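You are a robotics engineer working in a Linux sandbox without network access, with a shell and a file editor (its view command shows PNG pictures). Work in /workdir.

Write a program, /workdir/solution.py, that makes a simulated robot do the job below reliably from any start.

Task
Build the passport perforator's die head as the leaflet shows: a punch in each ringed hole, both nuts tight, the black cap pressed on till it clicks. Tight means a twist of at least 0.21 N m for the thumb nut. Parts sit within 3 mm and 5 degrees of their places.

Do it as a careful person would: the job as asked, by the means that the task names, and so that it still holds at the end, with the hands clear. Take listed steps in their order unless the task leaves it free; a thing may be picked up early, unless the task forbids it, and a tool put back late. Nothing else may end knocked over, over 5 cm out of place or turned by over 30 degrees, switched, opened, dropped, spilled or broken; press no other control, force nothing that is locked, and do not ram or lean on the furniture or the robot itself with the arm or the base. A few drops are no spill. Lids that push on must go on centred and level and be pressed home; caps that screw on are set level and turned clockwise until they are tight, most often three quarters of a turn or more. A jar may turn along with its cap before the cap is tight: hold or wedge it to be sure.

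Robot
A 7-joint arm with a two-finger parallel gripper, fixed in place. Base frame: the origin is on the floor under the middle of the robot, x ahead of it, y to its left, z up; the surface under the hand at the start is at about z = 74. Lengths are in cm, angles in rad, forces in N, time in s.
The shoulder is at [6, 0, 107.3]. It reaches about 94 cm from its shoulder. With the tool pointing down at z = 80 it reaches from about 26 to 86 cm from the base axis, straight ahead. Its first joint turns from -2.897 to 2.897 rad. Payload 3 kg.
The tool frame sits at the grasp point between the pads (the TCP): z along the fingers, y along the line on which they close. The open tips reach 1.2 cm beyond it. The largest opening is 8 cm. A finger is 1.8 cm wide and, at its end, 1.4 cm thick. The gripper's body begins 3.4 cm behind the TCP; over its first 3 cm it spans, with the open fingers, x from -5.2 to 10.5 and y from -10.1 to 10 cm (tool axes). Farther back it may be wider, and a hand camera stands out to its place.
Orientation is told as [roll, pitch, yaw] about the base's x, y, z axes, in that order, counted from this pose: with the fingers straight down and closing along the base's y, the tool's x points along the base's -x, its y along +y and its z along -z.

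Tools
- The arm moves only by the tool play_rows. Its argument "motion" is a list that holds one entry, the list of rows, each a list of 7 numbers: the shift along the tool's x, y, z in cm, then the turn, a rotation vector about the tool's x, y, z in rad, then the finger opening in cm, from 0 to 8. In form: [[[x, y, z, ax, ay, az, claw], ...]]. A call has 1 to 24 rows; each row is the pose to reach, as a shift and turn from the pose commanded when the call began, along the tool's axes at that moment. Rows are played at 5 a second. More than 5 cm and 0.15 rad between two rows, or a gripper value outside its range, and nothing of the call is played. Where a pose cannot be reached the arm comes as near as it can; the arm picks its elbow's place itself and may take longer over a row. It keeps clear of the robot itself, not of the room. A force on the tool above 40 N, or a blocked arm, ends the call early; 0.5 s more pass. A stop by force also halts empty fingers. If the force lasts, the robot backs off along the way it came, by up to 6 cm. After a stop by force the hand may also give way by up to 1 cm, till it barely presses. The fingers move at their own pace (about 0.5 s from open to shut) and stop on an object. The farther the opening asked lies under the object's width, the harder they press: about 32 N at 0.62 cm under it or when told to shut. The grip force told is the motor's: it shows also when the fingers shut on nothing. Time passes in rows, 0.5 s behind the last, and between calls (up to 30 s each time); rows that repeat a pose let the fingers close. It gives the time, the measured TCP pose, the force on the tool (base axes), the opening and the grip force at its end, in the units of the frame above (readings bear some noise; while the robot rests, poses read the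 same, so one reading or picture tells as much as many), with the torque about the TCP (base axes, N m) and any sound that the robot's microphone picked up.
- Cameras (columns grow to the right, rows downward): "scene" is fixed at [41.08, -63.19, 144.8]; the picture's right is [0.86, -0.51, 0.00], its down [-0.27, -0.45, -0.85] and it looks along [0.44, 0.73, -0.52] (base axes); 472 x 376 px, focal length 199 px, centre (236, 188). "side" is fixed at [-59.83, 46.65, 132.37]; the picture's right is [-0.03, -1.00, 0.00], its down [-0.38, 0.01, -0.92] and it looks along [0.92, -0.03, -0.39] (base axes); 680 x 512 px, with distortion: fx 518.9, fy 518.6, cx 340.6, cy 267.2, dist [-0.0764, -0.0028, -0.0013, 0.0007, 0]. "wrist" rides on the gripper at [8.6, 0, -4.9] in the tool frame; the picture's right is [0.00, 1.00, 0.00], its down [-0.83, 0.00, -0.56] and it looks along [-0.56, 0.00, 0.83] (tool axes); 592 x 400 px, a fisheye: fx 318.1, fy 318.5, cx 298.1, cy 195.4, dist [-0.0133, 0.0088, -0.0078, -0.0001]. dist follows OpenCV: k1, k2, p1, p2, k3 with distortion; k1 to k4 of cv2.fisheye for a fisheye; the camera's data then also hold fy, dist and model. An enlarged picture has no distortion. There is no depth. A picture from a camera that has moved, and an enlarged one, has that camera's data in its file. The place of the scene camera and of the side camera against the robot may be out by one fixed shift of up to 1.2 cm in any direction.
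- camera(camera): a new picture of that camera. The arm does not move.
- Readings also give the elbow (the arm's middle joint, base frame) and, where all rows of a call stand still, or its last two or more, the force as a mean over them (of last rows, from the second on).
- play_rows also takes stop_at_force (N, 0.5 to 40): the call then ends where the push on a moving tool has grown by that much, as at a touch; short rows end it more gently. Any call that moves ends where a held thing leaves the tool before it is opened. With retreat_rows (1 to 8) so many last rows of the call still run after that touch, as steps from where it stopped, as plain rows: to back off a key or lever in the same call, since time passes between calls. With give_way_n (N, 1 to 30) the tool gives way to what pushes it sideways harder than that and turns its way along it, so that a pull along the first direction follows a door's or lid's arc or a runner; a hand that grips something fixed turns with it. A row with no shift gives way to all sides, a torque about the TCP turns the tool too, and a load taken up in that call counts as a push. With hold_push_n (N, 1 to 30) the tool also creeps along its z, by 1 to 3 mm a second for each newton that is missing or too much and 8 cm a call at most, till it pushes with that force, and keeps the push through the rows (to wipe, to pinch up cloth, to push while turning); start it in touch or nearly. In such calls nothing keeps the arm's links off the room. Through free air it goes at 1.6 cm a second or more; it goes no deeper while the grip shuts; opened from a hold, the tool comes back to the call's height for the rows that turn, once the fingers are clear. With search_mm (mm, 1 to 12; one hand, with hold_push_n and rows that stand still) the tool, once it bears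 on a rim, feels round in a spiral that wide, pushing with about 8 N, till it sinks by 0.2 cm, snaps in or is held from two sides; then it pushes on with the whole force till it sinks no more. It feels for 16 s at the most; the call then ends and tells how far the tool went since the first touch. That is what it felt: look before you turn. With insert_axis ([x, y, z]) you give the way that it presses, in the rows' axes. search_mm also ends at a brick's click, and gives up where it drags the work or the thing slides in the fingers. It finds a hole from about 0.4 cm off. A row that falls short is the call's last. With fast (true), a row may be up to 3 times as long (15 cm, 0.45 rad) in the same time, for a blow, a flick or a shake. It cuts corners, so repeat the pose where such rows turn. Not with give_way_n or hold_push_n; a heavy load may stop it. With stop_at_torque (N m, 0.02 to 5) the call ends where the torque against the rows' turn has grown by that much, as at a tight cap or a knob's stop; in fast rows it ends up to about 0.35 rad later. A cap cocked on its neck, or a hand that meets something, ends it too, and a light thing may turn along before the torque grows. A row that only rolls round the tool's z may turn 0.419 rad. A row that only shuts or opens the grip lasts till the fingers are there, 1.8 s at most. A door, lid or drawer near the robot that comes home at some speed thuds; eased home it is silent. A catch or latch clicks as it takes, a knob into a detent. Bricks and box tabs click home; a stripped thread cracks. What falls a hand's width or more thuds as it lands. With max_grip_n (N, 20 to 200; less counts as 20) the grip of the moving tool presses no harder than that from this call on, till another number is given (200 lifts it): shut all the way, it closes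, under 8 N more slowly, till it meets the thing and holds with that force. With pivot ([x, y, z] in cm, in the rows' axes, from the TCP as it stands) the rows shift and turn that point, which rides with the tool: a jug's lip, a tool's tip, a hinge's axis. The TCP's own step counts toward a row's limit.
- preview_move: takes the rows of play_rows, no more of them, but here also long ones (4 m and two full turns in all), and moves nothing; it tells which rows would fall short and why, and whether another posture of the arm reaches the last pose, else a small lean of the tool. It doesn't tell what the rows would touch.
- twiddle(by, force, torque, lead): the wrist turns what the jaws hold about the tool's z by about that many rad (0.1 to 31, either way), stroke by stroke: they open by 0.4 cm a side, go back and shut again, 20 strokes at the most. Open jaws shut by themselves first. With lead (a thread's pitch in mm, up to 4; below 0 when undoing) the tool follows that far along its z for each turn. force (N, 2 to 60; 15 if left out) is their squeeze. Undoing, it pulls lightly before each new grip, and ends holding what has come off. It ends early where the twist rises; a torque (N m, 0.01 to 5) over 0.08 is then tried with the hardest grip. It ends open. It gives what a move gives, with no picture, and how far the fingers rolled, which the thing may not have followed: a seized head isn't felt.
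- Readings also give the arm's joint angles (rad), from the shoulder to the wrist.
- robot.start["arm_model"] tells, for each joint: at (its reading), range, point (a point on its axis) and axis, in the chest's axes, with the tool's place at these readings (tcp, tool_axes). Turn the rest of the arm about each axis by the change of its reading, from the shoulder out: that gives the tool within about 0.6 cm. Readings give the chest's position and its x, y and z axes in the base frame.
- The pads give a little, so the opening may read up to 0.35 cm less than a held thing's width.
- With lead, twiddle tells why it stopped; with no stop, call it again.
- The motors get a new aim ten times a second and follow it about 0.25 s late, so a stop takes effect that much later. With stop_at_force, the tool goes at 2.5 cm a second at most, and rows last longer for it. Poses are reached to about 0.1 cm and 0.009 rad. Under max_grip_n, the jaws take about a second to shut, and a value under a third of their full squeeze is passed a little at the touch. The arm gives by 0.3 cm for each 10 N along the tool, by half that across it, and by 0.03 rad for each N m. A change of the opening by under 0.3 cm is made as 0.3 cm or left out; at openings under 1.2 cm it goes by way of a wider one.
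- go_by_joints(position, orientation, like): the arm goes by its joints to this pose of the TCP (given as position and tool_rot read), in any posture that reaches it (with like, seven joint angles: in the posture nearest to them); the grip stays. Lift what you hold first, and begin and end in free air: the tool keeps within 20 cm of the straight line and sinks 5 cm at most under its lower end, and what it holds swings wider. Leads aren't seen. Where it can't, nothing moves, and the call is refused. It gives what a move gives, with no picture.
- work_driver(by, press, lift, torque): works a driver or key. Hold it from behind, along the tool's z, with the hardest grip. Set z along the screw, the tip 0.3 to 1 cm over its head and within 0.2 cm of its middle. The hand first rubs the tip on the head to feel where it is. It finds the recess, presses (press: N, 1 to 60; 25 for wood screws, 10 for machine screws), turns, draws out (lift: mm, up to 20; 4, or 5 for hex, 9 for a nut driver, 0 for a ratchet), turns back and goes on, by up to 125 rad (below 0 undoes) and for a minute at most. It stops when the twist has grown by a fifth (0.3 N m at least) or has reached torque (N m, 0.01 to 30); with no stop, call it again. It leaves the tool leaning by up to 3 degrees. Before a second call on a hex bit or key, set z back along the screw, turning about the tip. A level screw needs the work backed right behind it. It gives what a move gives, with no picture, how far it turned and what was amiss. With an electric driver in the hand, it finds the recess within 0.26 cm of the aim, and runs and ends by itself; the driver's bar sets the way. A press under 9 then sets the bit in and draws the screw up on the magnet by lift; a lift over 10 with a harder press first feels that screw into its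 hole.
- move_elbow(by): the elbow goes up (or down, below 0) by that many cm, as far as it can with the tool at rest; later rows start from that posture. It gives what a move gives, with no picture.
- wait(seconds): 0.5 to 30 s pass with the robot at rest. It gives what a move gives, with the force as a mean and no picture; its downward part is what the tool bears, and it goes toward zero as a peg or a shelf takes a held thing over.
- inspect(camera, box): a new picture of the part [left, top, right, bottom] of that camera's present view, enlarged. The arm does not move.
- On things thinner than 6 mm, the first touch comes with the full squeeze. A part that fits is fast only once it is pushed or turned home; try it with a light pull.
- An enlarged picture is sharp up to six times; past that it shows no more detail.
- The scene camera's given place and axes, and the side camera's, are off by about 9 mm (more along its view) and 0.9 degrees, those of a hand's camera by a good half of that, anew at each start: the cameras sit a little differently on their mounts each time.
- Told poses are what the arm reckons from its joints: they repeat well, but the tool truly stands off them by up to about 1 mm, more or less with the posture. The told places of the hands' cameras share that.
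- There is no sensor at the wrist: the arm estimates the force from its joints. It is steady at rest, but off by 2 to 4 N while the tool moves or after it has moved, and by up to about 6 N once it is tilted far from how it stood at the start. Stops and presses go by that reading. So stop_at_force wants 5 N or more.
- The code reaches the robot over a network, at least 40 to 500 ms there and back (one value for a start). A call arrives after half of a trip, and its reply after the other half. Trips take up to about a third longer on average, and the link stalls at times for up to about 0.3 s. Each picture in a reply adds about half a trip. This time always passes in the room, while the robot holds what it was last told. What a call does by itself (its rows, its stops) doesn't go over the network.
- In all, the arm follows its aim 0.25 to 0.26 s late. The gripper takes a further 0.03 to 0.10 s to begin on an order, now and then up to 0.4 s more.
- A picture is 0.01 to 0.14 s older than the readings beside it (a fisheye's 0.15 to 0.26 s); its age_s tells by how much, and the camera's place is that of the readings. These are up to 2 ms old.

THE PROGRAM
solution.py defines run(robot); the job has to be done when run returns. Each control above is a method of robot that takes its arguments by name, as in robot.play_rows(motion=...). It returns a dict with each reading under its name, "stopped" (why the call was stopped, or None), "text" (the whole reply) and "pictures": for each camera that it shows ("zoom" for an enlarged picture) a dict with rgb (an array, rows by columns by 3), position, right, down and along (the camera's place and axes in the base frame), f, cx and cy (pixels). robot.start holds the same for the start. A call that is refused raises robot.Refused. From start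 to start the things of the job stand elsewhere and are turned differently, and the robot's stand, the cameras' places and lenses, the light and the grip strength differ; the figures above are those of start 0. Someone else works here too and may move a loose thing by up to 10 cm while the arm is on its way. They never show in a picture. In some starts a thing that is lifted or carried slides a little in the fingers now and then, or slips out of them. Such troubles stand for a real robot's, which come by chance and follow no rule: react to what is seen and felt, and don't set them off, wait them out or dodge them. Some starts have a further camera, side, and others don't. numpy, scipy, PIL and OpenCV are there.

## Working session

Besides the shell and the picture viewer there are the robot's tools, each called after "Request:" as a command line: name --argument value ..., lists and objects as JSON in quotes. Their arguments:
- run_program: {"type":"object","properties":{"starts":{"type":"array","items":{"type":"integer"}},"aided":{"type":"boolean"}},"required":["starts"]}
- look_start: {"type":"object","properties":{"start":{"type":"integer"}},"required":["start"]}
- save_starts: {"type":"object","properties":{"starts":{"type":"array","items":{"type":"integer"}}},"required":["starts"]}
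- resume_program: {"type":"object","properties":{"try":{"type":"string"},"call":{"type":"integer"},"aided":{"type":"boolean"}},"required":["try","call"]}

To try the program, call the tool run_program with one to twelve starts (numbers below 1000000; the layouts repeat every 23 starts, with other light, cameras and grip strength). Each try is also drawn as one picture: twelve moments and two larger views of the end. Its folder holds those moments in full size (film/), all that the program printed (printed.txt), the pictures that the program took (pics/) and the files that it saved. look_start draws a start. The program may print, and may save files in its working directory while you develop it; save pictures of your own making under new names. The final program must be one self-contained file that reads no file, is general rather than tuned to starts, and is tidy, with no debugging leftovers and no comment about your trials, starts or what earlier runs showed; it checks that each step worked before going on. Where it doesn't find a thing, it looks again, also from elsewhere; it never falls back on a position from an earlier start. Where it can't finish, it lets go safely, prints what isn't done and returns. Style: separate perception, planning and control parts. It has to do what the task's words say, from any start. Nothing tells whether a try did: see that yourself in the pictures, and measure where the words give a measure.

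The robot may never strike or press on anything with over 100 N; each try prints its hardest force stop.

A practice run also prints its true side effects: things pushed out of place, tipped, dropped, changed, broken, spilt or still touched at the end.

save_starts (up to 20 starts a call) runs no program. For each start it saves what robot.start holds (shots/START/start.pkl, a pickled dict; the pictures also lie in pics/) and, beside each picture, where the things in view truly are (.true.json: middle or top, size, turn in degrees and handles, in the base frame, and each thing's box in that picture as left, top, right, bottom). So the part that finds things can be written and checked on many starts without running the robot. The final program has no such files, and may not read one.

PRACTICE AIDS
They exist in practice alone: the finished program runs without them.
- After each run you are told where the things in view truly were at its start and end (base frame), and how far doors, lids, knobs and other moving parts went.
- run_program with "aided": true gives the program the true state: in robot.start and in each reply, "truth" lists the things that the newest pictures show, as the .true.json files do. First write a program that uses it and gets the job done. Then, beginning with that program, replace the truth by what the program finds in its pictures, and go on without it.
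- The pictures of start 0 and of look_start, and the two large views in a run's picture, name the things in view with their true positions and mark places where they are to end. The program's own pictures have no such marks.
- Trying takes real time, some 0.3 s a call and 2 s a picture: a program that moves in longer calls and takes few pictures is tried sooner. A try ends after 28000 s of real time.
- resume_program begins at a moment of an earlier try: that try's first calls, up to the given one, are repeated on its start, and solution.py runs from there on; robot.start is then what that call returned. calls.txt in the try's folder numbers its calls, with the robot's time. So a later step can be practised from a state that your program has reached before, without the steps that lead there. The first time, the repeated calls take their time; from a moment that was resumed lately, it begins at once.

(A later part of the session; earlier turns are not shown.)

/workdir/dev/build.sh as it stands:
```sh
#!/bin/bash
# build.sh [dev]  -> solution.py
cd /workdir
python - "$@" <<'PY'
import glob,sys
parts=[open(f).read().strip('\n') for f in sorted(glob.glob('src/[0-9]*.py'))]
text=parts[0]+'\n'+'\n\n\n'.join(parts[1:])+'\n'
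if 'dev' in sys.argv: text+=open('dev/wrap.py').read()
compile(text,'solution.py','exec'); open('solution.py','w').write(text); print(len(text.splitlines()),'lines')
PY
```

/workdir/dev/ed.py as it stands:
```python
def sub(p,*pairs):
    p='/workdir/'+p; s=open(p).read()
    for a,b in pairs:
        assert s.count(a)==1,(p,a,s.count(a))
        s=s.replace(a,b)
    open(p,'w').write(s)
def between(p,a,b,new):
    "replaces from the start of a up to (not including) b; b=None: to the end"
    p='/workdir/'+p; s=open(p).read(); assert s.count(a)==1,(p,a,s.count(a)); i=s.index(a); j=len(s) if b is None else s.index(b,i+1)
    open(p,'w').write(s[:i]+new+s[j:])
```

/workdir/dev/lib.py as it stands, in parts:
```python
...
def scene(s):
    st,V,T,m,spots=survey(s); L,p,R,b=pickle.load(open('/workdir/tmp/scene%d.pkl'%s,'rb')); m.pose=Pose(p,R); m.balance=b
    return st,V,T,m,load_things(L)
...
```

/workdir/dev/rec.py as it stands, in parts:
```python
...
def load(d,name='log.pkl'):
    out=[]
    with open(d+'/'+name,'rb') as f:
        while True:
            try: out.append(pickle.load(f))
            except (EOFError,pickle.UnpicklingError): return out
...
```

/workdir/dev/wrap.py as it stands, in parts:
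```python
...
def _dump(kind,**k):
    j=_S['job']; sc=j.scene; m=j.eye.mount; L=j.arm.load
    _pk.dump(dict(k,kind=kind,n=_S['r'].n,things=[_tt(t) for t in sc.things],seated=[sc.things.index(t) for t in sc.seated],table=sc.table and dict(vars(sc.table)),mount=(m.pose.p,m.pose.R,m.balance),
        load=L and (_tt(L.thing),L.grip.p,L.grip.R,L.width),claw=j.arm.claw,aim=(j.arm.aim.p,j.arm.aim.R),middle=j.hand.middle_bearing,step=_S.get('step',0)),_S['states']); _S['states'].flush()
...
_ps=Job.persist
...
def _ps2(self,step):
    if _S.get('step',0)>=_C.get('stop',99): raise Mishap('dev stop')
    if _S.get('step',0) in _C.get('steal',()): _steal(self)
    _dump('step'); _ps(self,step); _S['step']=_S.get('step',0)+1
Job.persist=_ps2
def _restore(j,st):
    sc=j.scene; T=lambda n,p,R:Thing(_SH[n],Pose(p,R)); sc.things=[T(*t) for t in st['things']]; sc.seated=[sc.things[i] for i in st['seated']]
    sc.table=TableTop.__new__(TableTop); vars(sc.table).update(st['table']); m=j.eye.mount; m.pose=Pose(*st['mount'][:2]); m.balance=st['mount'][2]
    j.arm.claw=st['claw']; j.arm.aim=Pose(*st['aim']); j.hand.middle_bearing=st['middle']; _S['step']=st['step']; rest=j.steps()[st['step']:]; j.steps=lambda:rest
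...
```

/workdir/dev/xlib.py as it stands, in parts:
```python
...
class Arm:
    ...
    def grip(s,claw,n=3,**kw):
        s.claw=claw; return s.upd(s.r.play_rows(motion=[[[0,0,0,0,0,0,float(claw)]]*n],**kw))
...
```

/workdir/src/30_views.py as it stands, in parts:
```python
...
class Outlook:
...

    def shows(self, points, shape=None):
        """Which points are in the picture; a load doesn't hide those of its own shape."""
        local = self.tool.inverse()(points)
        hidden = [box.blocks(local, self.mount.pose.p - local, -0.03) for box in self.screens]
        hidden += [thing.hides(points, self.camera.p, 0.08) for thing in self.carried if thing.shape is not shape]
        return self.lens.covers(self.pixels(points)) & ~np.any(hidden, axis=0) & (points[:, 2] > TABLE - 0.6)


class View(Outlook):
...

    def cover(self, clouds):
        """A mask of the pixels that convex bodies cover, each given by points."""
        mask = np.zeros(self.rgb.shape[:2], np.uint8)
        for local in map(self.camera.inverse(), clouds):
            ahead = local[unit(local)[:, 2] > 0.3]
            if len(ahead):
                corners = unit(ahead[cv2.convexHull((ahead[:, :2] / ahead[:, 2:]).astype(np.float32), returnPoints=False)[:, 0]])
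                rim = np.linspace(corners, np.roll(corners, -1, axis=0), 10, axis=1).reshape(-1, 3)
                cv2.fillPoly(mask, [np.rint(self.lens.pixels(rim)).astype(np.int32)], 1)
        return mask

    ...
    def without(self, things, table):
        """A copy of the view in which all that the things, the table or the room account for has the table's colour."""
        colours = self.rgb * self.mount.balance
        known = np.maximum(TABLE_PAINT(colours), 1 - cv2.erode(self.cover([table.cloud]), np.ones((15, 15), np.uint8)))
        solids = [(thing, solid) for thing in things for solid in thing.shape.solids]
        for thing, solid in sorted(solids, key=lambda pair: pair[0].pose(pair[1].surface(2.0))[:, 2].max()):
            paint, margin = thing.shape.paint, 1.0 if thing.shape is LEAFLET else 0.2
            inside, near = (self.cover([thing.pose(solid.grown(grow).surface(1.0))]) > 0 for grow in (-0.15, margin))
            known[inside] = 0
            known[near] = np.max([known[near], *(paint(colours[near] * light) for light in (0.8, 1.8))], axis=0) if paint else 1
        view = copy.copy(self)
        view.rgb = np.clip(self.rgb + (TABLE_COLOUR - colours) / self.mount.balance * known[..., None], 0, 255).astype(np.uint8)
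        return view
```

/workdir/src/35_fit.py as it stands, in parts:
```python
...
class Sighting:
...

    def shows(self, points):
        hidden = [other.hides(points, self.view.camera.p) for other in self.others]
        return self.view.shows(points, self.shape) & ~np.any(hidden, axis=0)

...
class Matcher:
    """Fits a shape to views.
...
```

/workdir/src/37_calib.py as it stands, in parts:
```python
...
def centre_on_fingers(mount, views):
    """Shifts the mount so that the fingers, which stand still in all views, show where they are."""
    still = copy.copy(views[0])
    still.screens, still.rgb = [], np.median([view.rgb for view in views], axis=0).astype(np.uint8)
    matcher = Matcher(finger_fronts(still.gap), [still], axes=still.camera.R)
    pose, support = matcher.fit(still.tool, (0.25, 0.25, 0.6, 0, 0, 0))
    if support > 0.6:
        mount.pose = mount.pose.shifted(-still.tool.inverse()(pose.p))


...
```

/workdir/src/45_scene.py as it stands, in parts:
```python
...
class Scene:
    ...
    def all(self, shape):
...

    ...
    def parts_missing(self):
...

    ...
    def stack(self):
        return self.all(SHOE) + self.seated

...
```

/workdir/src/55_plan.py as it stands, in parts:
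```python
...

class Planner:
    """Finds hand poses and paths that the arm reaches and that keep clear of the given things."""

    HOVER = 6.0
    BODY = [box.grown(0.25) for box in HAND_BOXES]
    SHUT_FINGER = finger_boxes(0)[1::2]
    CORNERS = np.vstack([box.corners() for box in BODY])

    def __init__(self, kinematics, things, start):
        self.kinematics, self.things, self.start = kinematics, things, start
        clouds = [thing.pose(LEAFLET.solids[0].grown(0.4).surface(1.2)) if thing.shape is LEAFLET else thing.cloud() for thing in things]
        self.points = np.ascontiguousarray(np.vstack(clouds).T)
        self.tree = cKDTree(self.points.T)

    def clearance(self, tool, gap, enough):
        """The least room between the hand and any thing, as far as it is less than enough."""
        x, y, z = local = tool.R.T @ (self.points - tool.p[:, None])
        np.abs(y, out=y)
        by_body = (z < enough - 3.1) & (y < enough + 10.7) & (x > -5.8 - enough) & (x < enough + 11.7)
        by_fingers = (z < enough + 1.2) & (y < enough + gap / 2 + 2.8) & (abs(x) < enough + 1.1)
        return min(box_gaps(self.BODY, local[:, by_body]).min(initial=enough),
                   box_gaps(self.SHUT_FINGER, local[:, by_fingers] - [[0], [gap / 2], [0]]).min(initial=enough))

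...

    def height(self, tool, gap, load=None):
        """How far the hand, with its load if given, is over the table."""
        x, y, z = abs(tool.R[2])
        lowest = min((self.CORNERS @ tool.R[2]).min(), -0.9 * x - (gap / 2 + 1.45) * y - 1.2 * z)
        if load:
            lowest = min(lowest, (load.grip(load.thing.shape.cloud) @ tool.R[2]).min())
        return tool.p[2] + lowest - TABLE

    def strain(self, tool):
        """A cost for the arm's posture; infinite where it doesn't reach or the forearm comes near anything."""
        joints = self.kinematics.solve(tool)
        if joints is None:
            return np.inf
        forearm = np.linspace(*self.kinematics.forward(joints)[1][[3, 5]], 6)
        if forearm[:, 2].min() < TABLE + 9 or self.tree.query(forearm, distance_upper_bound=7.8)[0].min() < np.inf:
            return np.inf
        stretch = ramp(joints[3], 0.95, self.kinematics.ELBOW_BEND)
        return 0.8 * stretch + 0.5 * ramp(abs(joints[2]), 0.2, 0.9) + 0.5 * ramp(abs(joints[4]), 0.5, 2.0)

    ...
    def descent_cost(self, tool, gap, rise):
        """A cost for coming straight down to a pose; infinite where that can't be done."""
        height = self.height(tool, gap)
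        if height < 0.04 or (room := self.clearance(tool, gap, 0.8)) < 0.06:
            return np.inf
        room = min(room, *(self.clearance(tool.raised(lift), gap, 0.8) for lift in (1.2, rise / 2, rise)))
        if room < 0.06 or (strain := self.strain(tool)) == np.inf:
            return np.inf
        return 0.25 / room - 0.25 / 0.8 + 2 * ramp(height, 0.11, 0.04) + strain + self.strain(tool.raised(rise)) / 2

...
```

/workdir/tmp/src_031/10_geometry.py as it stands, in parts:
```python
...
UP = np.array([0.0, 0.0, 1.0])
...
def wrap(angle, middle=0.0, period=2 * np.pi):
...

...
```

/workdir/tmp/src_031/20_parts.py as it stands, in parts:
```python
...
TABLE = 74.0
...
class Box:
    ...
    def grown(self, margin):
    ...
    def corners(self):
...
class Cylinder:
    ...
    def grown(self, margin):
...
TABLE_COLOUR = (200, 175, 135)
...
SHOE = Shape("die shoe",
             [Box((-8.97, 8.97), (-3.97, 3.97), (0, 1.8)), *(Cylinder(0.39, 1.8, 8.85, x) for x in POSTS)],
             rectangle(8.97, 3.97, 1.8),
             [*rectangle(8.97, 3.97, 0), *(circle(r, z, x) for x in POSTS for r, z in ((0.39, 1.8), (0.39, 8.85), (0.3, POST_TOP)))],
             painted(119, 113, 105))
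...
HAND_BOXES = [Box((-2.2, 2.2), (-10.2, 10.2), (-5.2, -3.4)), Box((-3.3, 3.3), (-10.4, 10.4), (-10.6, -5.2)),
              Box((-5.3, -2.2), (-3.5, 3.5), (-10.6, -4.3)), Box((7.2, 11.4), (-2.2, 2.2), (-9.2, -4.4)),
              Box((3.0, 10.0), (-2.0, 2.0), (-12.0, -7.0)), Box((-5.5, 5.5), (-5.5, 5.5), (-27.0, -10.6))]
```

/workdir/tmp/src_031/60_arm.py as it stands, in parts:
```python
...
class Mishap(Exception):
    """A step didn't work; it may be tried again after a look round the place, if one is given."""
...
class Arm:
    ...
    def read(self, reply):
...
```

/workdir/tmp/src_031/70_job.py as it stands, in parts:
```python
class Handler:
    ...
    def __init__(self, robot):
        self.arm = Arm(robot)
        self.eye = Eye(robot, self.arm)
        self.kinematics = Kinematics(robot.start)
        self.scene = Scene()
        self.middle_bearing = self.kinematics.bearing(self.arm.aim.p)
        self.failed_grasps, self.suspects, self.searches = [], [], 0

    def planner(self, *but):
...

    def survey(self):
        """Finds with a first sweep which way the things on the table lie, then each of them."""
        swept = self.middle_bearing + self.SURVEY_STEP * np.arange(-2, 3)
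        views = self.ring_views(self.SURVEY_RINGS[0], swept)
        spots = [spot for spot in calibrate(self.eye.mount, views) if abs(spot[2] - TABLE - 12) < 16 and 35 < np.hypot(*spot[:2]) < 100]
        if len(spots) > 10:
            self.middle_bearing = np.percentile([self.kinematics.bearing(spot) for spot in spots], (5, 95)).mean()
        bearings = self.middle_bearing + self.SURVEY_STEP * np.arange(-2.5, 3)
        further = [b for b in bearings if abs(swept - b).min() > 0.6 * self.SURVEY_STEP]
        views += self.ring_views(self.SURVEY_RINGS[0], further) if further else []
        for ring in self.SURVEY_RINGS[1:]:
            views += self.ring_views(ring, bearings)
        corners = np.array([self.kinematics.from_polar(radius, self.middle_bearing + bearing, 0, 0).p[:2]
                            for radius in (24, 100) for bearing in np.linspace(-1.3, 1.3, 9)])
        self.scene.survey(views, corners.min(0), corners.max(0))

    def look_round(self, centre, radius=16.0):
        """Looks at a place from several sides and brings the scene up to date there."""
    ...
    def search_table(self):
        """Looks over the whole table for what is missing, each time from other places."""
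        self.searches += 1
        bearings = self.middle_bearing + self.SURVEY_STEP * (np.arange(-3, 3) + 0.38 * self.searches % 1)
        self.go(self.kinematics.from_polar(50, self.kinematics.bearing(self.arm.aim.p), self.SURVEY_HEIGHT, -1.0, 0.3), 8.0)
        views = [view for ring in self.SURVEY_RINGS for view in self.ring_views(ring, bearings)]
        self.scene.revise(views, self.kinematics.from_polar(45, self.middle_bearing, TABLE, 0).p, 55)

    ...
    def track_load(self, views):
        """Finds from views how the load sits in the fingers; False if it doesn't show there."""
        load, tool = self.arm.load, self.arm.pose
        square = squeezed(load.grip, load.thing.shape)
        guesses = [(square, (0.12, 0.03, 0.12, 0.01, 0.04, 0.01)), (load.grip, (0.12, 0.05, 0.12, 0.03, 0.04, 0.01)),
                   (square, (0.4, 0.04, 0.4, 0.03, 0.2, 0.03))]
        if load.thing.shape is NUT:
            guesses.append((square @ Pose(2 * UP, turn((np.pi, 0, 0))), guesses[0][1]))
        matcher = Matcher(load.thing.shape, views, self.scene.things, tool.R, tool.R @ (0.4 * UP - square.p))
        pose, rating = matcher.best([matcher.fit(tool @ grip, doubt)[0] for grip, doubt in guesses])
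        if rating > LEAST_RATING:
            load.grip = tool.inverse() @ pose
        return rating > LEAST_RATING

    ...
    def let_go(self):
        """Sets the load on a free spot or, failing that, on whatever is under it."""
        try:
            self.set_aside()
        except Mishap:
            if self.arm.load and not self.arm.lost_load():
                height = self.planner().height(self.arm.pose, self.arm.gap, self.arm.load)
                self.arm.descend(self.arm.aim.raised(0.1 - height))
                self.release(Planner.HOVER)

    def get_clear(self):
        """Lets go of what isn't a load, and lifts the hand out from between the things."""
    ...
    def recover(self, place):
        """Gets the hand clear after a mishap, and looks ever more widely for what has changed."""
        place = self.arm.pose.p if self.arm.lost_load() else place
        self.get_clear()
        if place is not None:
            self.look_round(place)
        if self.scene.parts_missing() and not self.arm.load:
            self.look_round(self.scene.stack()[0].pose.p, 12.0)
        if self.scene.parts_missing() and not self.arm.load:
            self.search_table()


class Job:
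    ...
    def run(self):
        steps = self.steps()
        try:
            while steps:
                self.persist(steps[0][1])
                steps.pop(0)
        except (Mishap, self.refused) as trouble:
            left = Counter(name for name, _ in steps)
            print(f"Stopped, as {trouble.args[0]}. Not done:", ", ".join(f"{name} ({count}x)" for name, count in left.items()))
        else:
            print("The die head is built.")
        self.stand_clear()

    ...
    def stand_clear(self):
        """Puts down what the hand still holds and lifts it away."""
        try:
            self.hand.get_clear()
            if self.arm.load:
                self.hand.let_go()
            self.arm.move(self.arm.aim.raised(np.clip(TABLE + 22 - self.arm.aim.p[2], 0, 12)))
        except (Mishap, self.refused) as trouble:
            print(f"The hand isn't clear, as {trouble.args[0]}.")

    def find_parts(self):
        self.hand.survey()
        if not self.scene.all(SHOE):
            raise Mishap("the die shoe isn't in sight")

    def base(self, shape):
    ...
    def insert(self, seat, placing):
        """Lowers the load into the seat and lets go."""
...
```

View /workdir/tmp/a.png

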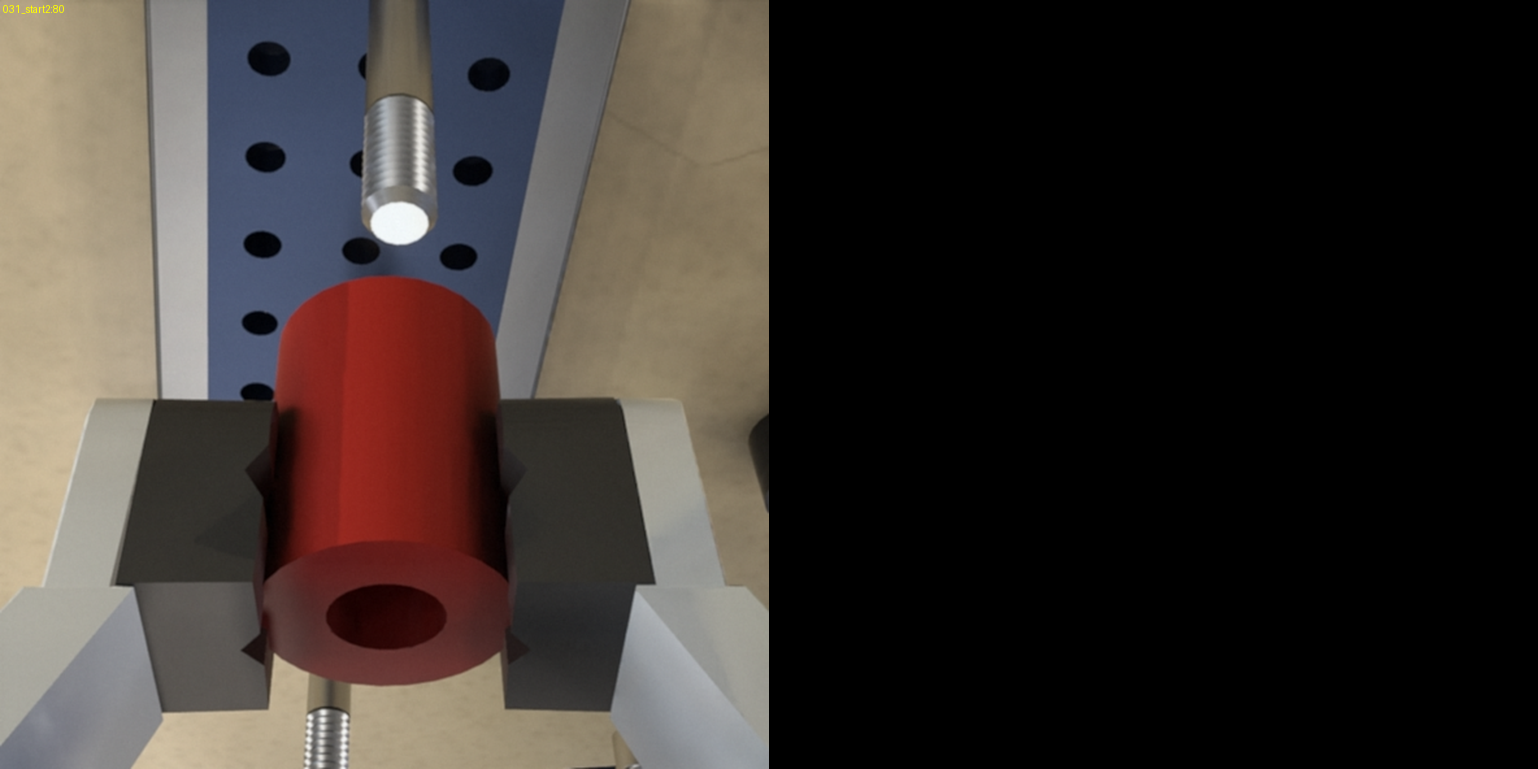

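```bash
cd /workdir; export OMP_NUM_THREADS=1 OPENBLAS_NUM_THREADS=1; python - <<'E'
import sys,re; sys.path.insert(0,'dev')
from ed import sub,between
sub('src/30_views.py',
('''    def shows(self, points, shape=None):
        """Which points are in the picture; a load doesn't hide those of its own shape."""''','''    def shows(self, points):
        """Which points are in the picture and not behind the hand or its load."""'''),
(' for thing in self.carried if thing.shape is not shape]',' for thing in self.carried]'),
('''    def cover(self, clouds):''','''    def but(self, **changes):
        """A copy with some of the attributes changed."""
        view = copy.copy(self)
        vars(view).update(changes)
        return view

    def cover(self, clouds):'''),
('''        view = copy.copy(self)
        view.rgb = np.clip(self.rgb + (TABLE_COLOUR - colours) / self.mount.balance * known[..., None], 0, 255).astype(np.uint8)
        return view
''','''        blended = self.rgb + (TABLE_COLOUR - colours) / self.mount.balance * known[..., None]
        return self.but(rgb=np.clip(blended, 0, 255).astype(np.uint8))
'''))
sub('src/35_fit.py',('self.view.shows(points, self.shape)','self.view.shows(points)'))
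sub('src/37_calib.py',('''    still = copy.copy(views[0])
    still.screens, still.rgb = [], np.median([view.rgb for view in views], axis=0).astype(np.uint8)
''','''    still = views[0].but(screens=[], rgb=np.median([view.rgb for view in views], axis=0).astype(np.uint8))
'''))
sub('src/70_job.py',
('''        matcher = Matcher(load.thing.shape, views, self.scene.things, tool.R, tool.R @ (0.4 * UP - square.p))
''','''        views = [view.but(carried=[]) for view in views]
        matcher = Matcher(load.thing.shape, views, self.scene.things, tool.R, tool.R @ (0.4 * UP - square.p))
'''))
# height as a free function
between('src/55_plan.py','    def height(self, tool, gap, load=None):','    def strain(','')
sub('src/55_plan.py',
('''class Planner:
''','''BODY_BOXES = [box.grown(0.25) for box in HAND_BOXES]
BODY_CORNERS = np.vstack([box.corners() for box in BODY_BOXES])


def hand_height(tool, gap, load=None):
    """How far the hand, with its load if given, is over the table."""
    x, y, z = abs(tool.R[2])
    lowest = min((BODY_CORNERS @ tool.R[2]).min(), -0.9 * x - (gap / 2 + 1.45) * y - 1.2 * z)
    if load:
        lowest = min(lowest, (load.grip(load.thing.shape.cloud) @ tool.R[2]).min())
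    return tool.p[2] + lowest - TABLE


class Planner:
'''),
('''    BODY = [box.grown(0.25) for box in HAND_BOXES]
''',''),
('''    CORNERS = np.vstack([box.corners() for box in BODY])
''',''))
s=open('src/55_plan.py').read().replace('self.height(','hand_height(').replace('self.BODY','BODY_BOXES'); open('src/55_plan.py','w').write(s)
s=open('src/70_job.py').read().replace('self.planner().height(','hand_height('); open('src/70_job.py','w').write(s)
sub('src/70_job.py',
('''        swept = self.middle_bearing + self.SURVEY_STEP * np.arange(-2, 3)
''','''        swept = self.middle_bearing + self.SURVEY_STEP * (np.arange(-2, 3) + self.stagger())
'''),
('''        self.searches += 1
        bearings = self.middle_bearing + self.SURVEY_STEP * (np.arange(-3, 3) + 0.38 * self.searches % 1)
''','''        bearings = self.middle_bearing + self.SURVEY_STEP * (np.arange(-3, 3) + self.stagger())
'''),
('''    def survey(self):''','''    def stagger(self):
        """The share of a step by which a sweep is shifted, so that each looks from other places."""
        self.sweeps += 1
        return 0.38 * (self.sweeps - 1) % 1

    def survey(self):'''),
('self.suspects, self.searches = [], [], 0','self.suspects, self.sweeps = [], [], 0'),
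('''        self.get_clear()
        if place is not None:
            self.look_round(place)
''','''        self.get_clear()
        if not self.scene.stack():
            return
        if place is not None:
            self.look_round(place)
'''),
('''        if not self.scene.all(SHOE):
            raise Mishap("the die shoe isn't in sight")
''','''        if not self.scene.all(SHOE) or len(self.scene.parts_missing()) > 3:
            raise Mishap("the parts aren't in sight")
'''),
('''        except (Mishap, self.refused) as trouble:
            left = Counter(name for name, _ in steps)
            print(f"Stopped, as {trouble.args[0]}. Not done:", ", ".join(f"{name} ({count}x)" for name, count in left.items()))
''','''        except Exception as trouble:
            left = ", ".join(f"{name} ({count}x)" for name, count in Counter(name for name, _ in steps).items())
            print(f"Stopped: {trouble}. Not done: {left}.")
'''),
('''            print(f"The hand isn't clear, as {trouble.args[0]}.")''','''            print(f"The hand isn't clear: {trouble}.")'''))
E
grep -n "height(" src/*.py | cut -c1-150; grep -n "shows(" src/*.py dev/*.py | cut -c1-140
```

```text
src/55_plan.py:133:def hand_height(tool, gap, load=None):
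src/55_plan.py:188:        height = hand_height(tool, gap)
src/55_plan.py:290:        lowest = max(pose.p[2] + 5.0 - hand_height(pose, gap, load) for pose in (start, end))
src/55_plan.py:296:            return self.room(pose, gap, load) >= needed and hand_height(pose, gap, load) > 0.5
src/55_plan.py:315:            if all(self.room(pose.raised(lift), gap, load) > 1.8 and hand_height(pose.raised(lift), gap, load) > 1.8 for pose in pa
src/70_job.py:219:                height = hand_height(self.arm.pose, self.arm.gap, self.arm.load)
src/70_job.py:229:        low = hand_height(self.arm.pose, self.arm.gap, self.arm.load)
src/30_views.py:60:    def shows(self, points):
src/35_fit.py:25:        seen = self.shows(world)
src/35_fit.py:33:    def shows(self, points):
src/35_fit.py:35:        return self.view.shows(points) & ~np.any(hidden, axis=0)
src/35_fit.py:39:        columns, rows = np.rint(self.view.pixels(points[self.shows(points)])).astype(int).T
src/70_job.py:54:            shown = Outlook(tool, self.arm.gap, self.eye.mount, load).shows(points).mean()
dev/lib.py:33:    c=np.array(c,float); return min((v for v in V if v.lens.covers(v.pixels(c),60) and v.shows(c[None])[0]),key=lambda v:np.li
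```

```bash
cd /workdir; python - <<'E'
import sys; sys.path.insert(0,'dev')
from ed import sub
sub('dev/wrap.py',("""    _dump('step'); _ps(self,step); _S['step']=_S.get('step',0)+1""","""    _dump('step')
    try: _ps(self,step)
    except Mishap: raise
    except Exception: print(_tb.format_exc()[-900:]); raise
    _S['step']=_S.get('step',0)+1"""))
E
cat dev/cfg.json; dev/build.sh dev; rm -rf tmp/src_032; cp -r src tmp/src_032; cat dev/sum.sh; df -h /workdir | tail -1; du -sh runs
```

```text
{}
2384 lines
#!/bin/bash
# sum.sh prefix [width]: the notable lines of each try
for r in /workdir/runs/$1*; do echo "== $(basename $r) $(tail -n2 $r/printed.txt | cut -c1-110 | tr '\n' ' ')"; grep -E "MISHAP|DROP|EMPTY|make_room|revised|truth \[|set_aside|search_table|find_stack" $r/trace.txt | grep -v "on purpose" | sed -e 's/  */ /g' -e 's/\[ /[/g' -e 's/ \]/]/g' -e 's/ | missing \[\]//' -e 's/revised: gone | //' -e 's/^ *\([0-9]*\) [0-9.]* /\1 /' | cut -c1-${2:-170} | head -n ${3:-14}; done
/dev/vda        252G  6.7G   75G   9% /
5.2G	runs
```

Request:
run_program --starts '[40,41,42,43,44,45,46,47,48,49]' --aided true

```text
start 40: the program ran to its end; ended at 885 s after 410 calls; force stops 0; side effects: none; picture: runs/032_start40/film.png
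truly, at the start (base frame, cm): die shoe middle [34.9, 51.7, 78.5], turned -46.0 degrees; die plate middle [10.0, 56.7, 75.1], turned 22.0 degrees; punch holder middle [20.0, 44.8, 74.5], turned 57.0 degrees; backing plate middle [1.8, 76.5, 75.9], turned -39.0 degrees; die punch middle [61.7, 28.2, 75.9], turned -37.0 degrees; die punch middle [40.2, 56.5, 75.9], turned 32.0 degrees; die punch middle [59.0, 46.0, 75.9], turned 59.0 degrees; die punch middle [21.4, 69.1, 75.9], turned -48.0 degrees; die punch middle [55.0, 24.3, 75.9], turned -157.0 degrees; die punch middle [73.8, 35.8, 75.9], turned -83.0 degrees; die punch middle [50.5, 26.0, 75.9], turned -79.0 degrees; die punch middle [40.6, 39.7, 75.9], turned -8.0 degrees; urethane spring middle [43.0, 20.0, 75.2], turned 11.0 degrees; urethane spring middle [44.1, 29.8, 75.2], turned -125.0 degrees; thumb nut middle [31.6, 31.5, 74.7], turned 24.0 degrees; thumb nut middle [28.9, 40.7, 74.7], turned -88.0 degrees
truly, at the end (base frame, cm): die shoe middle [34.8, 51.8, 78.5], turned -46.0 degrees; die plate middle [34.9, 51.8, 76.1], turned -46.0 degrees; punch holder middle [34.8, 51.8, 79.4], turned -46.0 degrees; backing plate middle [34.8, 51.8, 81.7], turned -46.0 degrees; urethane spring middle [30.0, 56.9, 77.6], turned 41.0 degrees; urethane spring middle [39.7, 46.8, 77.6], turned -114.0 degrees; thumb nut middle [30.0, 56.9, 82.2], turned -3.0 degrees; thumb nut middle [39.7, 46.7, 82.2], turned -142.0 degrees; strike cap middle [34.8, 51.8, 82.4], turned 143.0 degrees; leaflet middle [41.7, 75.2, 87.3], turned -50.0 degrees; punch block middle [56.9, 39.1, 75.2], turned -74.0 degrees; die plate rest middle [5.7, 67.3, 74.7], turned -48.0 degrees
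The die head is built.
calls 410 sim 884 real 1453 cpu 106 drops 0 MB 203

start 41: the program ran to its end; ended at 984 s after 466 calls; force stops 0; side effects: none; picture: runs/032_start41/film.png
truly, at the start (base frame, cm): die shoe middle [58.8, 45.3, 78.5], turned 131.0 degrees; die plate middle [20.3, 50.7, 74.6], turned 80.0 degrees; punch holder middle [31.3, 62.9, 75.9], turned -56.0 degrees; backing plate middle [44.2, 75.5, 75.1], turned 77.0 degrees; die punch middle [55.1, 29.6, 75.9], turned 142.0 degrees; die punch middle [82.0, 2.0, 75.9], turned -6.0 degrees; die punch middle [82.2, 14.5, 75.9], turned -142.0 degrees; die punch middle [48.8, 33.9, 75.9], turned 85.0 degrees; die punch middle [66.8, 23.4, 75.9], turned -152.0 degrees; die punch middle [87.0, 19.3, 75.9], turned 171.0 degrees; die punch middle [52.7, 34.9, 75.9], turned 139.0 degrees; die punch middle [62.5, 17.4, 75.9], turned 42.0 degrees; urethane spring middle [42.7, 46.9, 75.2], turned -91.0 degrees; urethane spring middle [48.6, 28.4, 75.2], turned 25.0 degrees; thumb nut middle [50.9, 16.2, 74.7], turned -89.0 degrees; thumb nut middle [74.3, 8.9, 74.7], turned -150.0 degrees
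truly, at the end (base frame, cm): die shoe middle [58.8, 45.2, 78.5], turned 131.0 degrees; die plate middle [58.8, 45.2, 76.1], turned 131.0 degrees; punch holder middle [58.8, 45.1, 79.4], turned -49.0 degrees; backing plate middle [58.8, 45.2, 81.7], turned -49.0 degrees; die punch middle [57.4, 49.5, 79.0], turned 178.0 degrees; die punch middle [60.1, 43.5, 79.0], turned 114.0 degrees; die punch middle [60.1, 40.8, 79.0], turned 97.0 degrees; die punch middle [54.7, 47.1, 79.0], turned 85.0 degrees; die punch middle [60.2, 46.3, 79.0], turned 125.0 degrees; die punch middle [62.9, 43.1, 79.0], turned 170.0 degrees; die punch middle [57.4, 46.7, 79.0], turned -138.0 degrees; die punch middle [57.4, 43.9, 79.0], turned -6.0 degrees; urethane spring middle [63.3, 39.9, 77.6], turned -113.0 degrees; urethane spring middle [54.1, 50.4, 77.6], turned 28.0 degrees; thumb nut middle [63.4, 39.9, 82.2], turned 156.0 degrees; thumb nut middle [54.2, 50.5, 82.2], turned -37.0 degrees
The die head is built.
calls 466 sim 984 real 1464 cpu 161 drops 0 MB 210

start 42: the program ran to its end; ended at 886 s after 412 calls; force stops 0; side effects: none; picture: runs/032_start42/film.png
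truly, at the start (base frame, cm): die shoe middle [44.7, 42.5, 78.5], turned -144.0 degrees; die plate middle [28.0, 46.2, 74.3], turned 35.0 degrees; punch holder middle [30.8, 67.7, 75.9], turned -41.0 degrees; backing plate middle [29.5, 80.6, 75.9], turned 138.0 degrees; die punch middle [33.4, 28.4, 75.9], turned 63.0 degrees; die punch middle [56.1, 12.4, 75.9], turned 10.0 degrees; die punch middle [82.9, 11.1, 75.9], turned 1.0 degrees; die punch middle [75.9, 33.5, 75.9], turned -94.0 degrees; die punch middle [76.0, 17.8, 75.9], turned 174.0 degrees; die punch middle [62.9, 35.2, 75.9], turned 96.0 degrees; die punch middle [46.8, 28.7, 75.9], turned -31.0 degrees; die punch middle [56.7, 36.6, 75.9], turned -18.0 degrees; urethane spring middle [50.7, 56.7, 75.2], turned -46.0 degrees; urethane spring middle [50.6, 31.2, 75.2], turned -10.0 degrees; thumb nut middle [66.8, 11.7, 74.7], turned -70.0 degrees; thumb nut middle [59.0, 29.5, 74.7], turned -22.0 degrees
truly, at the end (base frame, cm): die shoe middle [44.7, 42.4, 78.5], turned -144.0 degrees; die plate middle [44.6, 42.5, 76.1], turned 36.0 degrees; punch holder middle [44.7, 42.4, 79.4], turned -144.0 degrees; backing plate middle [44.7, 42.4, 81.7], turned 36.0 degrees; die punch middle [47.0, 46.4, 79.0], turned 87.0 degrees; die punch middle [46.4, 43.7, 79.0], turned 83.0 degrees; die punch middle [42.3, 38.5, 79.0], turned 59.0 degrees; die punch middle [45.7, 41.0, 79.0], turned -7.0 degrees; die punch middle [49.1, 43.5, 79.0], turned 2.0 degrees; die punch middle [43.6, 43.9, 79.0], turned -101.0 degrees; urethane spring middle [39.0, 38.3, 77.6], turned -59.0 degrees; urethane spring middle [50.4, 46.5, 77.6], turned 19.0 degrees; thumb nut middle [39.0, 38.4, 82.2], turned -105.0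 degrees; thumb nut middle [50.4, 46.5, 82.2], turned 5.0 degrees; strike cap middle [44.7, 42.4, 82.6], turned -113.0 degrees; leaflet middle [68.7, 59.7, 87.3], turned -43.0 degrees
The die head is built.
calls 412 sim 886 real 1384 cpu 126 drops 0 MB 208

start 43: the program ran to its end; ended at 1252 s after 556 calls; force stops 1, the hardest at 40 N; side effects: none; picture: runs/032_start43/film.png
truly, at the start (base frame, cm): die shoe middle [47.9, 44.0, 78.5], turned 143.0 degrees; die plate middle [23.9, 37.4, 74.3], turned -33.0 degrees; punch holder middle [33.2, 57.1, 75.9], turned -11.0 degrees; backing plate middle [44.7, 31.1, 74.8], turned 140.0 degrees; die punch middle [35.6, 20.4, 75.9], turned 54.0 degrees; die punch middle [48.4, 18.3, 75.9], turned 118.0 degrees; die punch middle [60.6, 6.9, 75.9], turned 75.0 degrees; die punch middle [62.4, 12.6, 75.9], turned -137.0 degrees; die punch middle [65.4, 33.8, 75.9], turned 174.0 degrees; die punch middle [64.4, 8.3, 75.9], turned -88.0 degrees; die punch middle [73.3, 9.7, 75.9], turned -131.0 degrees; urethane spring middle [39.3, 22.4, 75.2], turned -23.0 degrees; urethane spring middle [53.6, 6.2, 75.2], turned 103.0 degrees; thumb nut middle [53.5, 22.6, 74.7], turned -59.0 degrees; thumb nut middle [92.4, 14.4, 74.7], turned 136.0 degrees; strike cap middle [78.7, 7.9, 74.9], turned -109.0 degrees
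truly, at the end (base frame, cm): die shoe middle [47.9, 44.0, 78.5], turned 143.0 degrees; die plate middle [47.9, 44.1, 76.1], turned -37.0 degrees; punch holder middle [47.9, 44.1, 79.4], turned -37.0 degrees; backing plate middle [48.0, 44.1, 81.7], turned 143.0 degrees; thumb nut middle [53.5, 39.8, 82.2], turned 157.0 degrees; thumb nut middle [42.3, 48.2, 82.2], turned -140.0 degrees; strike cap middle [48.0, 44.1, 82.4], turned -66.0 degrees; leaflet middle [63.4, 57.7, 87.3], turned -46.0 degrees; die plate rest middle [30.1, 54.1, 74.7], turned -45.0 degrees; punch block middle [70.7, 21.2, 75.2], turned -45.0 degrees
The die head is built.
calls 556 sim 1252 real 1850 cpu 297 drops 0 MB 209

start 44: the program ran to its end; ended at 840 s after 404 calls; force stops 0; side effects: none; picture: runs/032_start44/film.png
truly, at the start (base frame, cm): die shoe middle [41.7, 43.7, 78.5], turned 141.0 degrees; die plate middle [14.5, 43.7, 75.1], turned 143.0 degrees; punch holder middle [24.1, 55.1, 75.9], turned -37.0 degrees; backing plate middle [29.7, 71.5, 74.8], turned -14.0 degrees; die punch middle [39.6, 25.7, 75.9], turned 165.0 degrees; die punch middle [79.3, 24.0, 75.9], turned -100.0 degrees; die punch middle [46.1, 23.4, 75.9], turned 121.0 degrees; die punch middle [59.1, 36.6, 75.9], turned 119.0 degrees; die punch middle [51.3, 13.2, 75.9], turned -81.0 degrees; die punch middle [59.7, 15.6, 75.9], turned -32.0 degrees; die punch middle [83.2, 14.1, 75.9], turned 37.0 degrees; die punch middle [51.1, 28.4, 75.9], turned 3.0 degrees; urethane spring middle [30.6, 26.7, 75.2], turned 121.0 degrees; urethane spring middle [36.8, 19.2, 75.2], turned 153.0 degrees; thumb nut middle [72.1, 30.6, 74.7], turned -20.0 degrees; thumb nut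 middle [84.7, 21.5, 74.7], turned 129.0 degrees
truly, at the end (base frame, cm): die shoe middle [41.7, 43.6, 78.5], turned 141.0 degrees; die plate middle [41.6, 43.6, 76.1], turned 140.0 degrees; punch holder middle [41.6, 43.6, 79.4], turned -39.0 degrees; backing plate middle [41.7, 43.6, 81.7], turned -39.0 degrees; thumb nut middle [36.2, 48.0, 82.2], turned 20.0 degrees; thumb nut middle [47.1, 39.1, 82.2], turned 20.0 degrees; strike cap middle [41.7, 43.6, 82.4], turned 46.0 degrees; leaflet middle [61.6, 58.0, 87.3], turned -40.0 degrees; die plate rest middle [24.1, 55.1, 74.7], turned -37.0 degrees; punch block middle [67.2, 24.8, 75.2], turned -45.0 degrees
The die head is built.
calls 404 sim 839 real 1344 cpu 111 drops 0 MB 220

start 45: the program ran to its end; ended at 829 s after 415 calls; force stops 0; side effects: none; picture: runs/032_start45/film.png
truly, at the start (base frame, cm): die shoe middle [56.9, 36.0, 78.5], turned -46.0 degrees; die plate middle [39.5, 28.9, 75.0], turned -113.0 degrees; punch holder middle [32.9, 52.5, 75.9], turned -62.0 degrees; backing plate middle [43.5, 62.2, 75.8], turned -155.0 degrees; die punch middle [83.7, 24.8, 75.9], turned -149.0 degrees; die punch middle [46.9, 48.7, 75.9], turned -58.0 degrees; die punch middle [74.7, 3.2, 75.9], turned -104.0 degrees; die punch middle [43.0, 19.9, 75.9], turned -14.0 degrees; die punch middle [62.6, 40.7, 75.9], turned 122.0 degrees; die punch middle [90.3, 15.1, 75.9], turned 36.0 degrees; die punch middle [69.2, 4.1, 75.9], turned -29.0 degrees; urethane spring middle [49.8, 17.0, 75.2], turned 115.0 degrees; urethane spring middle [70.0, 30.8, 75.2], turned -39.0 degrees; thumb nut middle [45.6, 34.4, 75.0], turned -96.0 degrees; thumb nut middle [60.4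, 10.6, 74.7], turned 16.0 degrees; strike cap middle [70.7, -1.3, 74.9], turned 82.0 degrees
truly, at the end (base frame, cm): die shoe middle [56.9, 36.0, 78.5], turned -46.0 degrees; die plate middle [57.0, 36.0, 76.1], turned 134.0 degrees; punch holder middle [57.0, 36.0, 79.4], turned -46.0 degrees; backing plate middle [56.9, 36.0, 81.7], turned -46.0 degrees; thumb nut middle [52.0, 41.0, 82.2], turned -88.0 degrees; thumb nut middle [61.8, 31.0, 82.2], turned -40.0 degrees; strike cap middle [56.9, 36.0, 82.4], turned 116.0 degrees; leaflet middle [71.3, 50.1, 87.3], turned -45.0 degrees; punch block middle [74.2, 17.7, 75.2], turned -45.0 degrees; die plate rest middle [32.9, 52.5, 74.7], turned -62.0 degrees
The die head is built.
calls 415 sim 829 real 1342 cpu 139 drops 0 MB 216

start 46: the program ran to its end; ended at 919 s after 420 calls; force stops 0; side effects: none; picture: runs/032_start46/film.png
truly, at the start (base frame, cm): die shoe middle [41.6, 42.2, 78.5], turned 136.0 degrees; die plate middle [33.6, 30.8, 74.3], turned -66.0 degrees; punch holder middle [18.3, 58.4, 75.5], turned 86.0 degrees; backing plate middle [25.2, 81.6, 75.9], turned -8.0 degrees; die punch middle [65.2, 18.6, 75.9], turned 161.0 degrees; die punch middle [49.4, 53.2, 75.9], turned -46.0 degrees; die punch middle [58.1, 48.2, 75.9], turned 131.0 degrees; die punch middle [69.1, 17.6, 75.9], turned 11.0 degrees; die punch middle [49.4, 25.3, 75.9], turned 96.0 degrees; die punch middle [46.3, 19.0, 75.9], turned 146.0 degrees; die punch middle [82.4, 34.1, 75.9], turned 5.0 degrees; die punch middle [57.0, 42.2, 75.9], turned -122.0 degrees; urethane spring middle [28.5, 50.4, 75.2], turned -178.0 degrees; urethane spring middle [53.9, 36.6, 75.2],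 turned 28.0 degrees; thumb nut middle [80.7, 28.9, 74.7], turned -3.0 degrees; thumb nut middle [59.2, 23.8, 74.7], turned 130.0 degrees
truly, at the end (base frame, cm): die shoe middle [41.5, 42.3, 78.5], turned 136.0 degrees; die plate middle [41.4, 42.2, 76.1], turned -44.0 degrees; punch holder middle [41.4, 42.3, 79.4], turned 137.0 degrees; backing plate middle [41.5, 42.3, 81.7], turned -44.0 degrees; die punch middle [39.9, 43.7, 79.0], turned 154.0 degrees; die punch middle [43.0, 40.9, 79.0], turned 67.0 degrees; die punch middle [43.2, 38.1, 79.0], turned 137.0 degrees; die punch middle [40.2, 41.0, 79.0], turned -20.0 degrees; die punch middle [39.6, 46.4, 79.0], turned -131.0 degrees; die punch middle [37.1, 43.9, 79.0], turned -45.0 degrees; die punch middle [42.7, 43.6, 79.0], turned 49.0 degrees; urethane spring middle [46.5, 37.5, 77.6], turned 161.0 degrees; urethane spring middle [36.4, 47.0, 77.6], turned 39.0 degrees; thumb nut middle [46.5, 37.4, 82.2], turned -75.0 degrees; thumb nut middle [36.4, 47.1, 82.2], turned -107.0 degrees; strike cap middle [41.5, 42.3, 82.4], turned 130.0 degrees
The die head is built.
calls 420 sim 919 real 1404 cpu 139 drops 0 MB 207

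start 47: the program ran to its end; ended at 921 s after 397 calls; force stops 0; side effects: none; picture: runs/032_start47/film.png
truly, at the start (base frame, cm): die shoe middle [24.6, 44.4, 78.5], turned -178.0 degrees; die plate middle [7.5, 53.9, 75.1], turned 43.0 degrees; punch holder middle [12.6, 71.2, 75.9], turned -45.0 degrees; backing plate middle [3.2, 70.7, 76.2], turned 136.0 degrees; die punch middle [64.2, 34.8, 75.9], turned -35.0 degrees; die punch middle [60.1, 31.1, 75.9], turned -77.0 degrees; die punch middle [70.5, 42.0, 75.9], turned 98.0 degrees; die punch middle [74.3, 50.4, 75.9], turned -2.0 degrees; die punch middle [33.7, 24.0, 75.9], turned 152.0 degrees; die punch middle [41.2, 36.5, 75.9], turned 130.0 degrees; die punch middle [46.5, 36.1, 75.9], turned -36.0 degrees; die punch middle [33.4, 64.6, 75.9], turned -78.0 degrees; urethane spring middle [42.5, 14.6, 75.2], turned 150.0 degrees; urethane spring middle [34.6, 56.4, 75.2], turned 178.0 degrees; thumb nut middle [48.1, 26.1, 74.7], turned 154.0 degrees; thumb nut middle [62.5, 24.0, 74.7], turned 9.0 degrees
truly, at the end (base frame, cm): die shoe middle [24.6, 44.4, 78.5], turned -178.0 degrees; die plate middle [24.6, 44.4, 76.1], turned 2.0 degrees; punch holder middle [24.6, 44.5, 79.4], turned 2.0 degrees; backing plate middle [24.6, 44.4, 81.7], turned -178.0 degrees; die punch middle [24.5, 46.3, 79.0], turned -99.0 degrees; die punch middle [24.7, 42.7, 79.0], turned 3.0 degrees; die punch middle [28.9, 42.8, 79.0], turned 46.0 degrees; die punch middle [28.7, 46.4, 79.0], turned -60.0 degrees; die punch middle [20.5, 42.5, 79.0], turned -169.0 degrees; die punch middle [20.4, 46.1, 79.0], turned 155.0 degrees; die punch middle [22.6, 44.4, 79.0], turned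 -96.0 degrees; die punch middle [26.7, 44.5, 79.0], turned 119.0 degrees; urethane spring middle [31.6, 44.7, 77.6], turned -177.0 degrees; urethane spring middle [17.6, 44.1, 77.6], turned -167.0 degrees; thumb nut middle [31.6, 44.7, 82.2], turned -151.0 degrees; thumb nut middle [17.6, 44.1, 82.2], turned 45.0 degrees
The die head is built.
calls 397 sim 921 real 1342 cpu 128 drops 0 MB 201

start 48: the program ran to its end; ended at 779 s after 408 calls; force stops 0; side effects: none; picture: runs/032_start48/film.png
truly, at the start (base frame, cm): die shoe middle [49.7, 37.4, 78.5], turned -148.0 degrees; die plate middle [20.8, 47.3, 75.1], turned 93.0 degrees; punch holder middle [28.5, 57.5, 75.9], turned -37.0 degrees; backing plate middle [33.7, 64.6, 76.2], turned -37.0 degrees; die punch middle [49.2, 53.8, 75.9], turned -109.0 degrees; die punch middle [41.3, 43.8, 75.9], turned -17.0 degrees; die punch middle [40.1, 21.2, 75.9], turned -47.0 degrees; die punch middle [78.4, 10.1, 75.9], turned 118.0 degrees; die punch middle [68.9, 33.6, 75.9], turned 27.0 degrees; die punch middle [52.8, 26.2, 75.9], turned -167.0 degrees; die punch middle [61.4, 21.6, 75.9], turned -57.0 degrees; urethane spring middle [58.2, 18.6, 75.2], turned 159.0 degrees; urethane spring middle [52.2, 14.0, 75.2], turned 127.0 degrees; thumb nut middle [58.5, 32.7, 74.7], turned 180.0 degrees; thumb nut middle [65.4, 14.9, 74.7], turned 119.0 degrees; strike cap middle [49.3, 23.7, 74.9], turned 48.0 degrees
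truly, at the end (base frame, cm): die shoe middle [49.7, 37.4, 78.5], turned -148.0 degrees; die plate middle [49.6, 37.4, 76.1], turned 33.0 degrees; punch holder middle [49.7, 37.4, 79.4], turned 32.0 degrees; backing plate middle [49.7, 37.4, 81.7], turned -148.0 degrees; urethane spring middle [43.8, 33.6, 77.6], turned -176.0 degrees; urethane spring middle [55.6, 41.2, 77.6], turned 146.0 degrees; thumb nut middle [43.8, 33.6, 82.2], turned 113.0 degrees; thumb nut middle [55.6, 41.1, 82.2], turned 118.0 degrees; strike cap middle [49.7, 37.4, 82.4], turned 61.0 degrees; leaflet middle [64.0, 57.4, 87.3], turned -45.0 degrees; punch block middle [67.2, 24.8, 75.2], turned -45.0 degrees; die plate rest middle [28.5, 57.5, 74.7], turned -37.0 degrees
The die head is built.
calls 408 sim 779 real 1309 cpu 113 drops 0 MB 210

start 49: the program ran to its end; ended at 904 s after 406 calls; force stops 0; side effects: none; picture: runs/032_start49/film.png
truly, at the start (base frame, cm): die shoe middle [39.7, 35.7, 78.5], turned -116.0 degrees; die plate middle [20.0, 58.4, 75.6], turned -32.0 degrees; punch holder middle [34.4, 48.5, 74.5], turned 56.0 degrees; backing plate middle [27.4, 77.7, 76.2], turned -10.0 degrees; die punch middle [59.4, 45.1, 75.9], turned -123.0 degrees; die punch middle [73.0, 21.9, 75.9], turned 26.0 degrees; die punch middle [80.8, 40.7, 75.9], turned -146.0 degrees; die punch middle [68.7, 18.0, 75.9], turned -40.0 degrees; die punch middle [51.3, 32.6, 75.9], turned -120.0 degrees; die punch middle [67.8, 39.9, 75.9], turned -148.0 degrees; die punch middle [58.1, 21.6, 75.9], turned -96.0 degrees; die punch middle [49.9, 28.0, 75.9], turned -129.0 degrees; urethane spring middle [44.4, 56.9, 75.2], turned -161.0 degrees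; urethane spring middle [60.7, 13.2, 75.2], turned 138.0 degrees; thumb nut middle [50.4, 22.1, 74.7], turned 147.0 degrees; thumb nut middle [54.6, 43.8, 74.7], turned -95.0 degrees
truly, at the end (base frame, cm): die shoe middle [39.7, 35.8, 78.5], turned -115.0 degrees; die plate middle [39.6, 35.8, 76.1], turned -115.0 degrees; punch holder middle [39.7, 35.7, 79.4], turned 65.0 degrees; backing plate middle [39.7, 35.7, 81.7], turned -115.0 degrees; die punch middle [36.3, 32.6, 79.0], turned 147.0 degrees; urethane spring middle [42.7, 42.1, 77.6], turned 177.0 degrees; thumb nut middle [42.6, 42.1, 82.3], turned -129.0 degrees; thumb nut middle [36.7, 29.4, 82.2], turned -135.0 degrees; strike cap middle [39.7, 35.7, 82.4], turned -50.0 degrees; punch block middle [67.2, 31.8, 75.2], turned -45.0 degrees; leaflet middle [63.5, 63.8, 87.3], turned -45.0 degrees; die plate rest middle [25.2, 70.2, 74.7], turned -37.0 degrees
The die head is built.
calls 406 sim 904 real 1426 cpu 117 drops 0 MB 213
```

```bash
cd /workdir; ls runs/032_start43; ls dev; dev/sum.sh 032 190 16
```

```text
calls.txt
film
film.png
fits.pkl
log.pkl
pics
printed.txt
solution.py
states.pkl
trace.txt
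__pycache__
build.sh
calls.py
cfg.json
corpus.py
data.py
ed.py
lib.py
m0.py
pic.py
pics.py
rec.py
slips.py
sum.sh
tr.sh
wrap.py
x1.py
xlib.py
== 032_start40 The die head is built. calls 410 sim 884 real 1453 cpu 106 drops 0 MB 203 
== 032_start41 The die head is built. calls 466 sim 984 real 1464 cpu 161 drops 0 MB 210 
269 MISHAP the thumb nut slipped out of the fingers
280 new thumb nut@[78.99 11.78 75.5]T3.14 err
303 > set_aside .
315 > set_aside .
327 MISHAP things have moved round the thumb nut
337 revised: gone thumb nut@[71.91 3.41 75.39]T1.57 | new thumb nut@[72.37 3.76 75.39]T1.57 err [-0.09 0.01 -0.01]
== 032_start42 The die head is built. calls 412 sim 886 real 1384 cpu 126 drops 0 MB 208 
== 032_start43 The die head is built. calls 556 sim 1252 real 1850 cpu 297 drops 0 MB 209 
272 MISHAP the thumb nut slipped out of the fingers
283 new thumb nut@[86.96 27.19 75.5]T3.14 err
308 > set_aside .
320 > set_aside .
332 > set_aside .
344 > set_aside .
356 MISHAP the thumb nut slipped out of the fingers
367 new thumb nut@[71.75 6.24 75.5]T3.14 err
374 > set_aside .
386 > set_aside .
398 > set_aside .
410 MISHAP the thumb nut slipped out of the fingers
421 new thumb nut@[72.22 6.5 74.] err [0.02 0.1 0.05]
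== 032_start44 The die head is built. calls 404 sim 839 real 1344 cpu 111 drops 0 MB 220 
== 032_start45 The die head is built. calls 415 sim 829 real 1342 cpu 139 drops 0 MB 216 
== 032_start46 The die head is built. calls 420 sim 919 real 1404 cpu 139 drops 0 MB 207 
54 MISHAP things have moved round the spring
65 revised: gone spring@[53.96 36.67 74.] | new spring@[46.91 31.5 74.] err [0.11 -0. 0.05]
== 032_start47 The die head is built. calls 397 sim 921 real 1342 cpu 128 drops 0 MB 201 
== 032_start48 The die head is built. calls 408 sim 779 real 1309 cpu 113 drops 0 MB 210 
104 MISHAP the punch holder doesn't go home
== 032_start49 The die head is built. calls 406 sim 904 real 1426 cpu 117 drops 0 MB 213 
```

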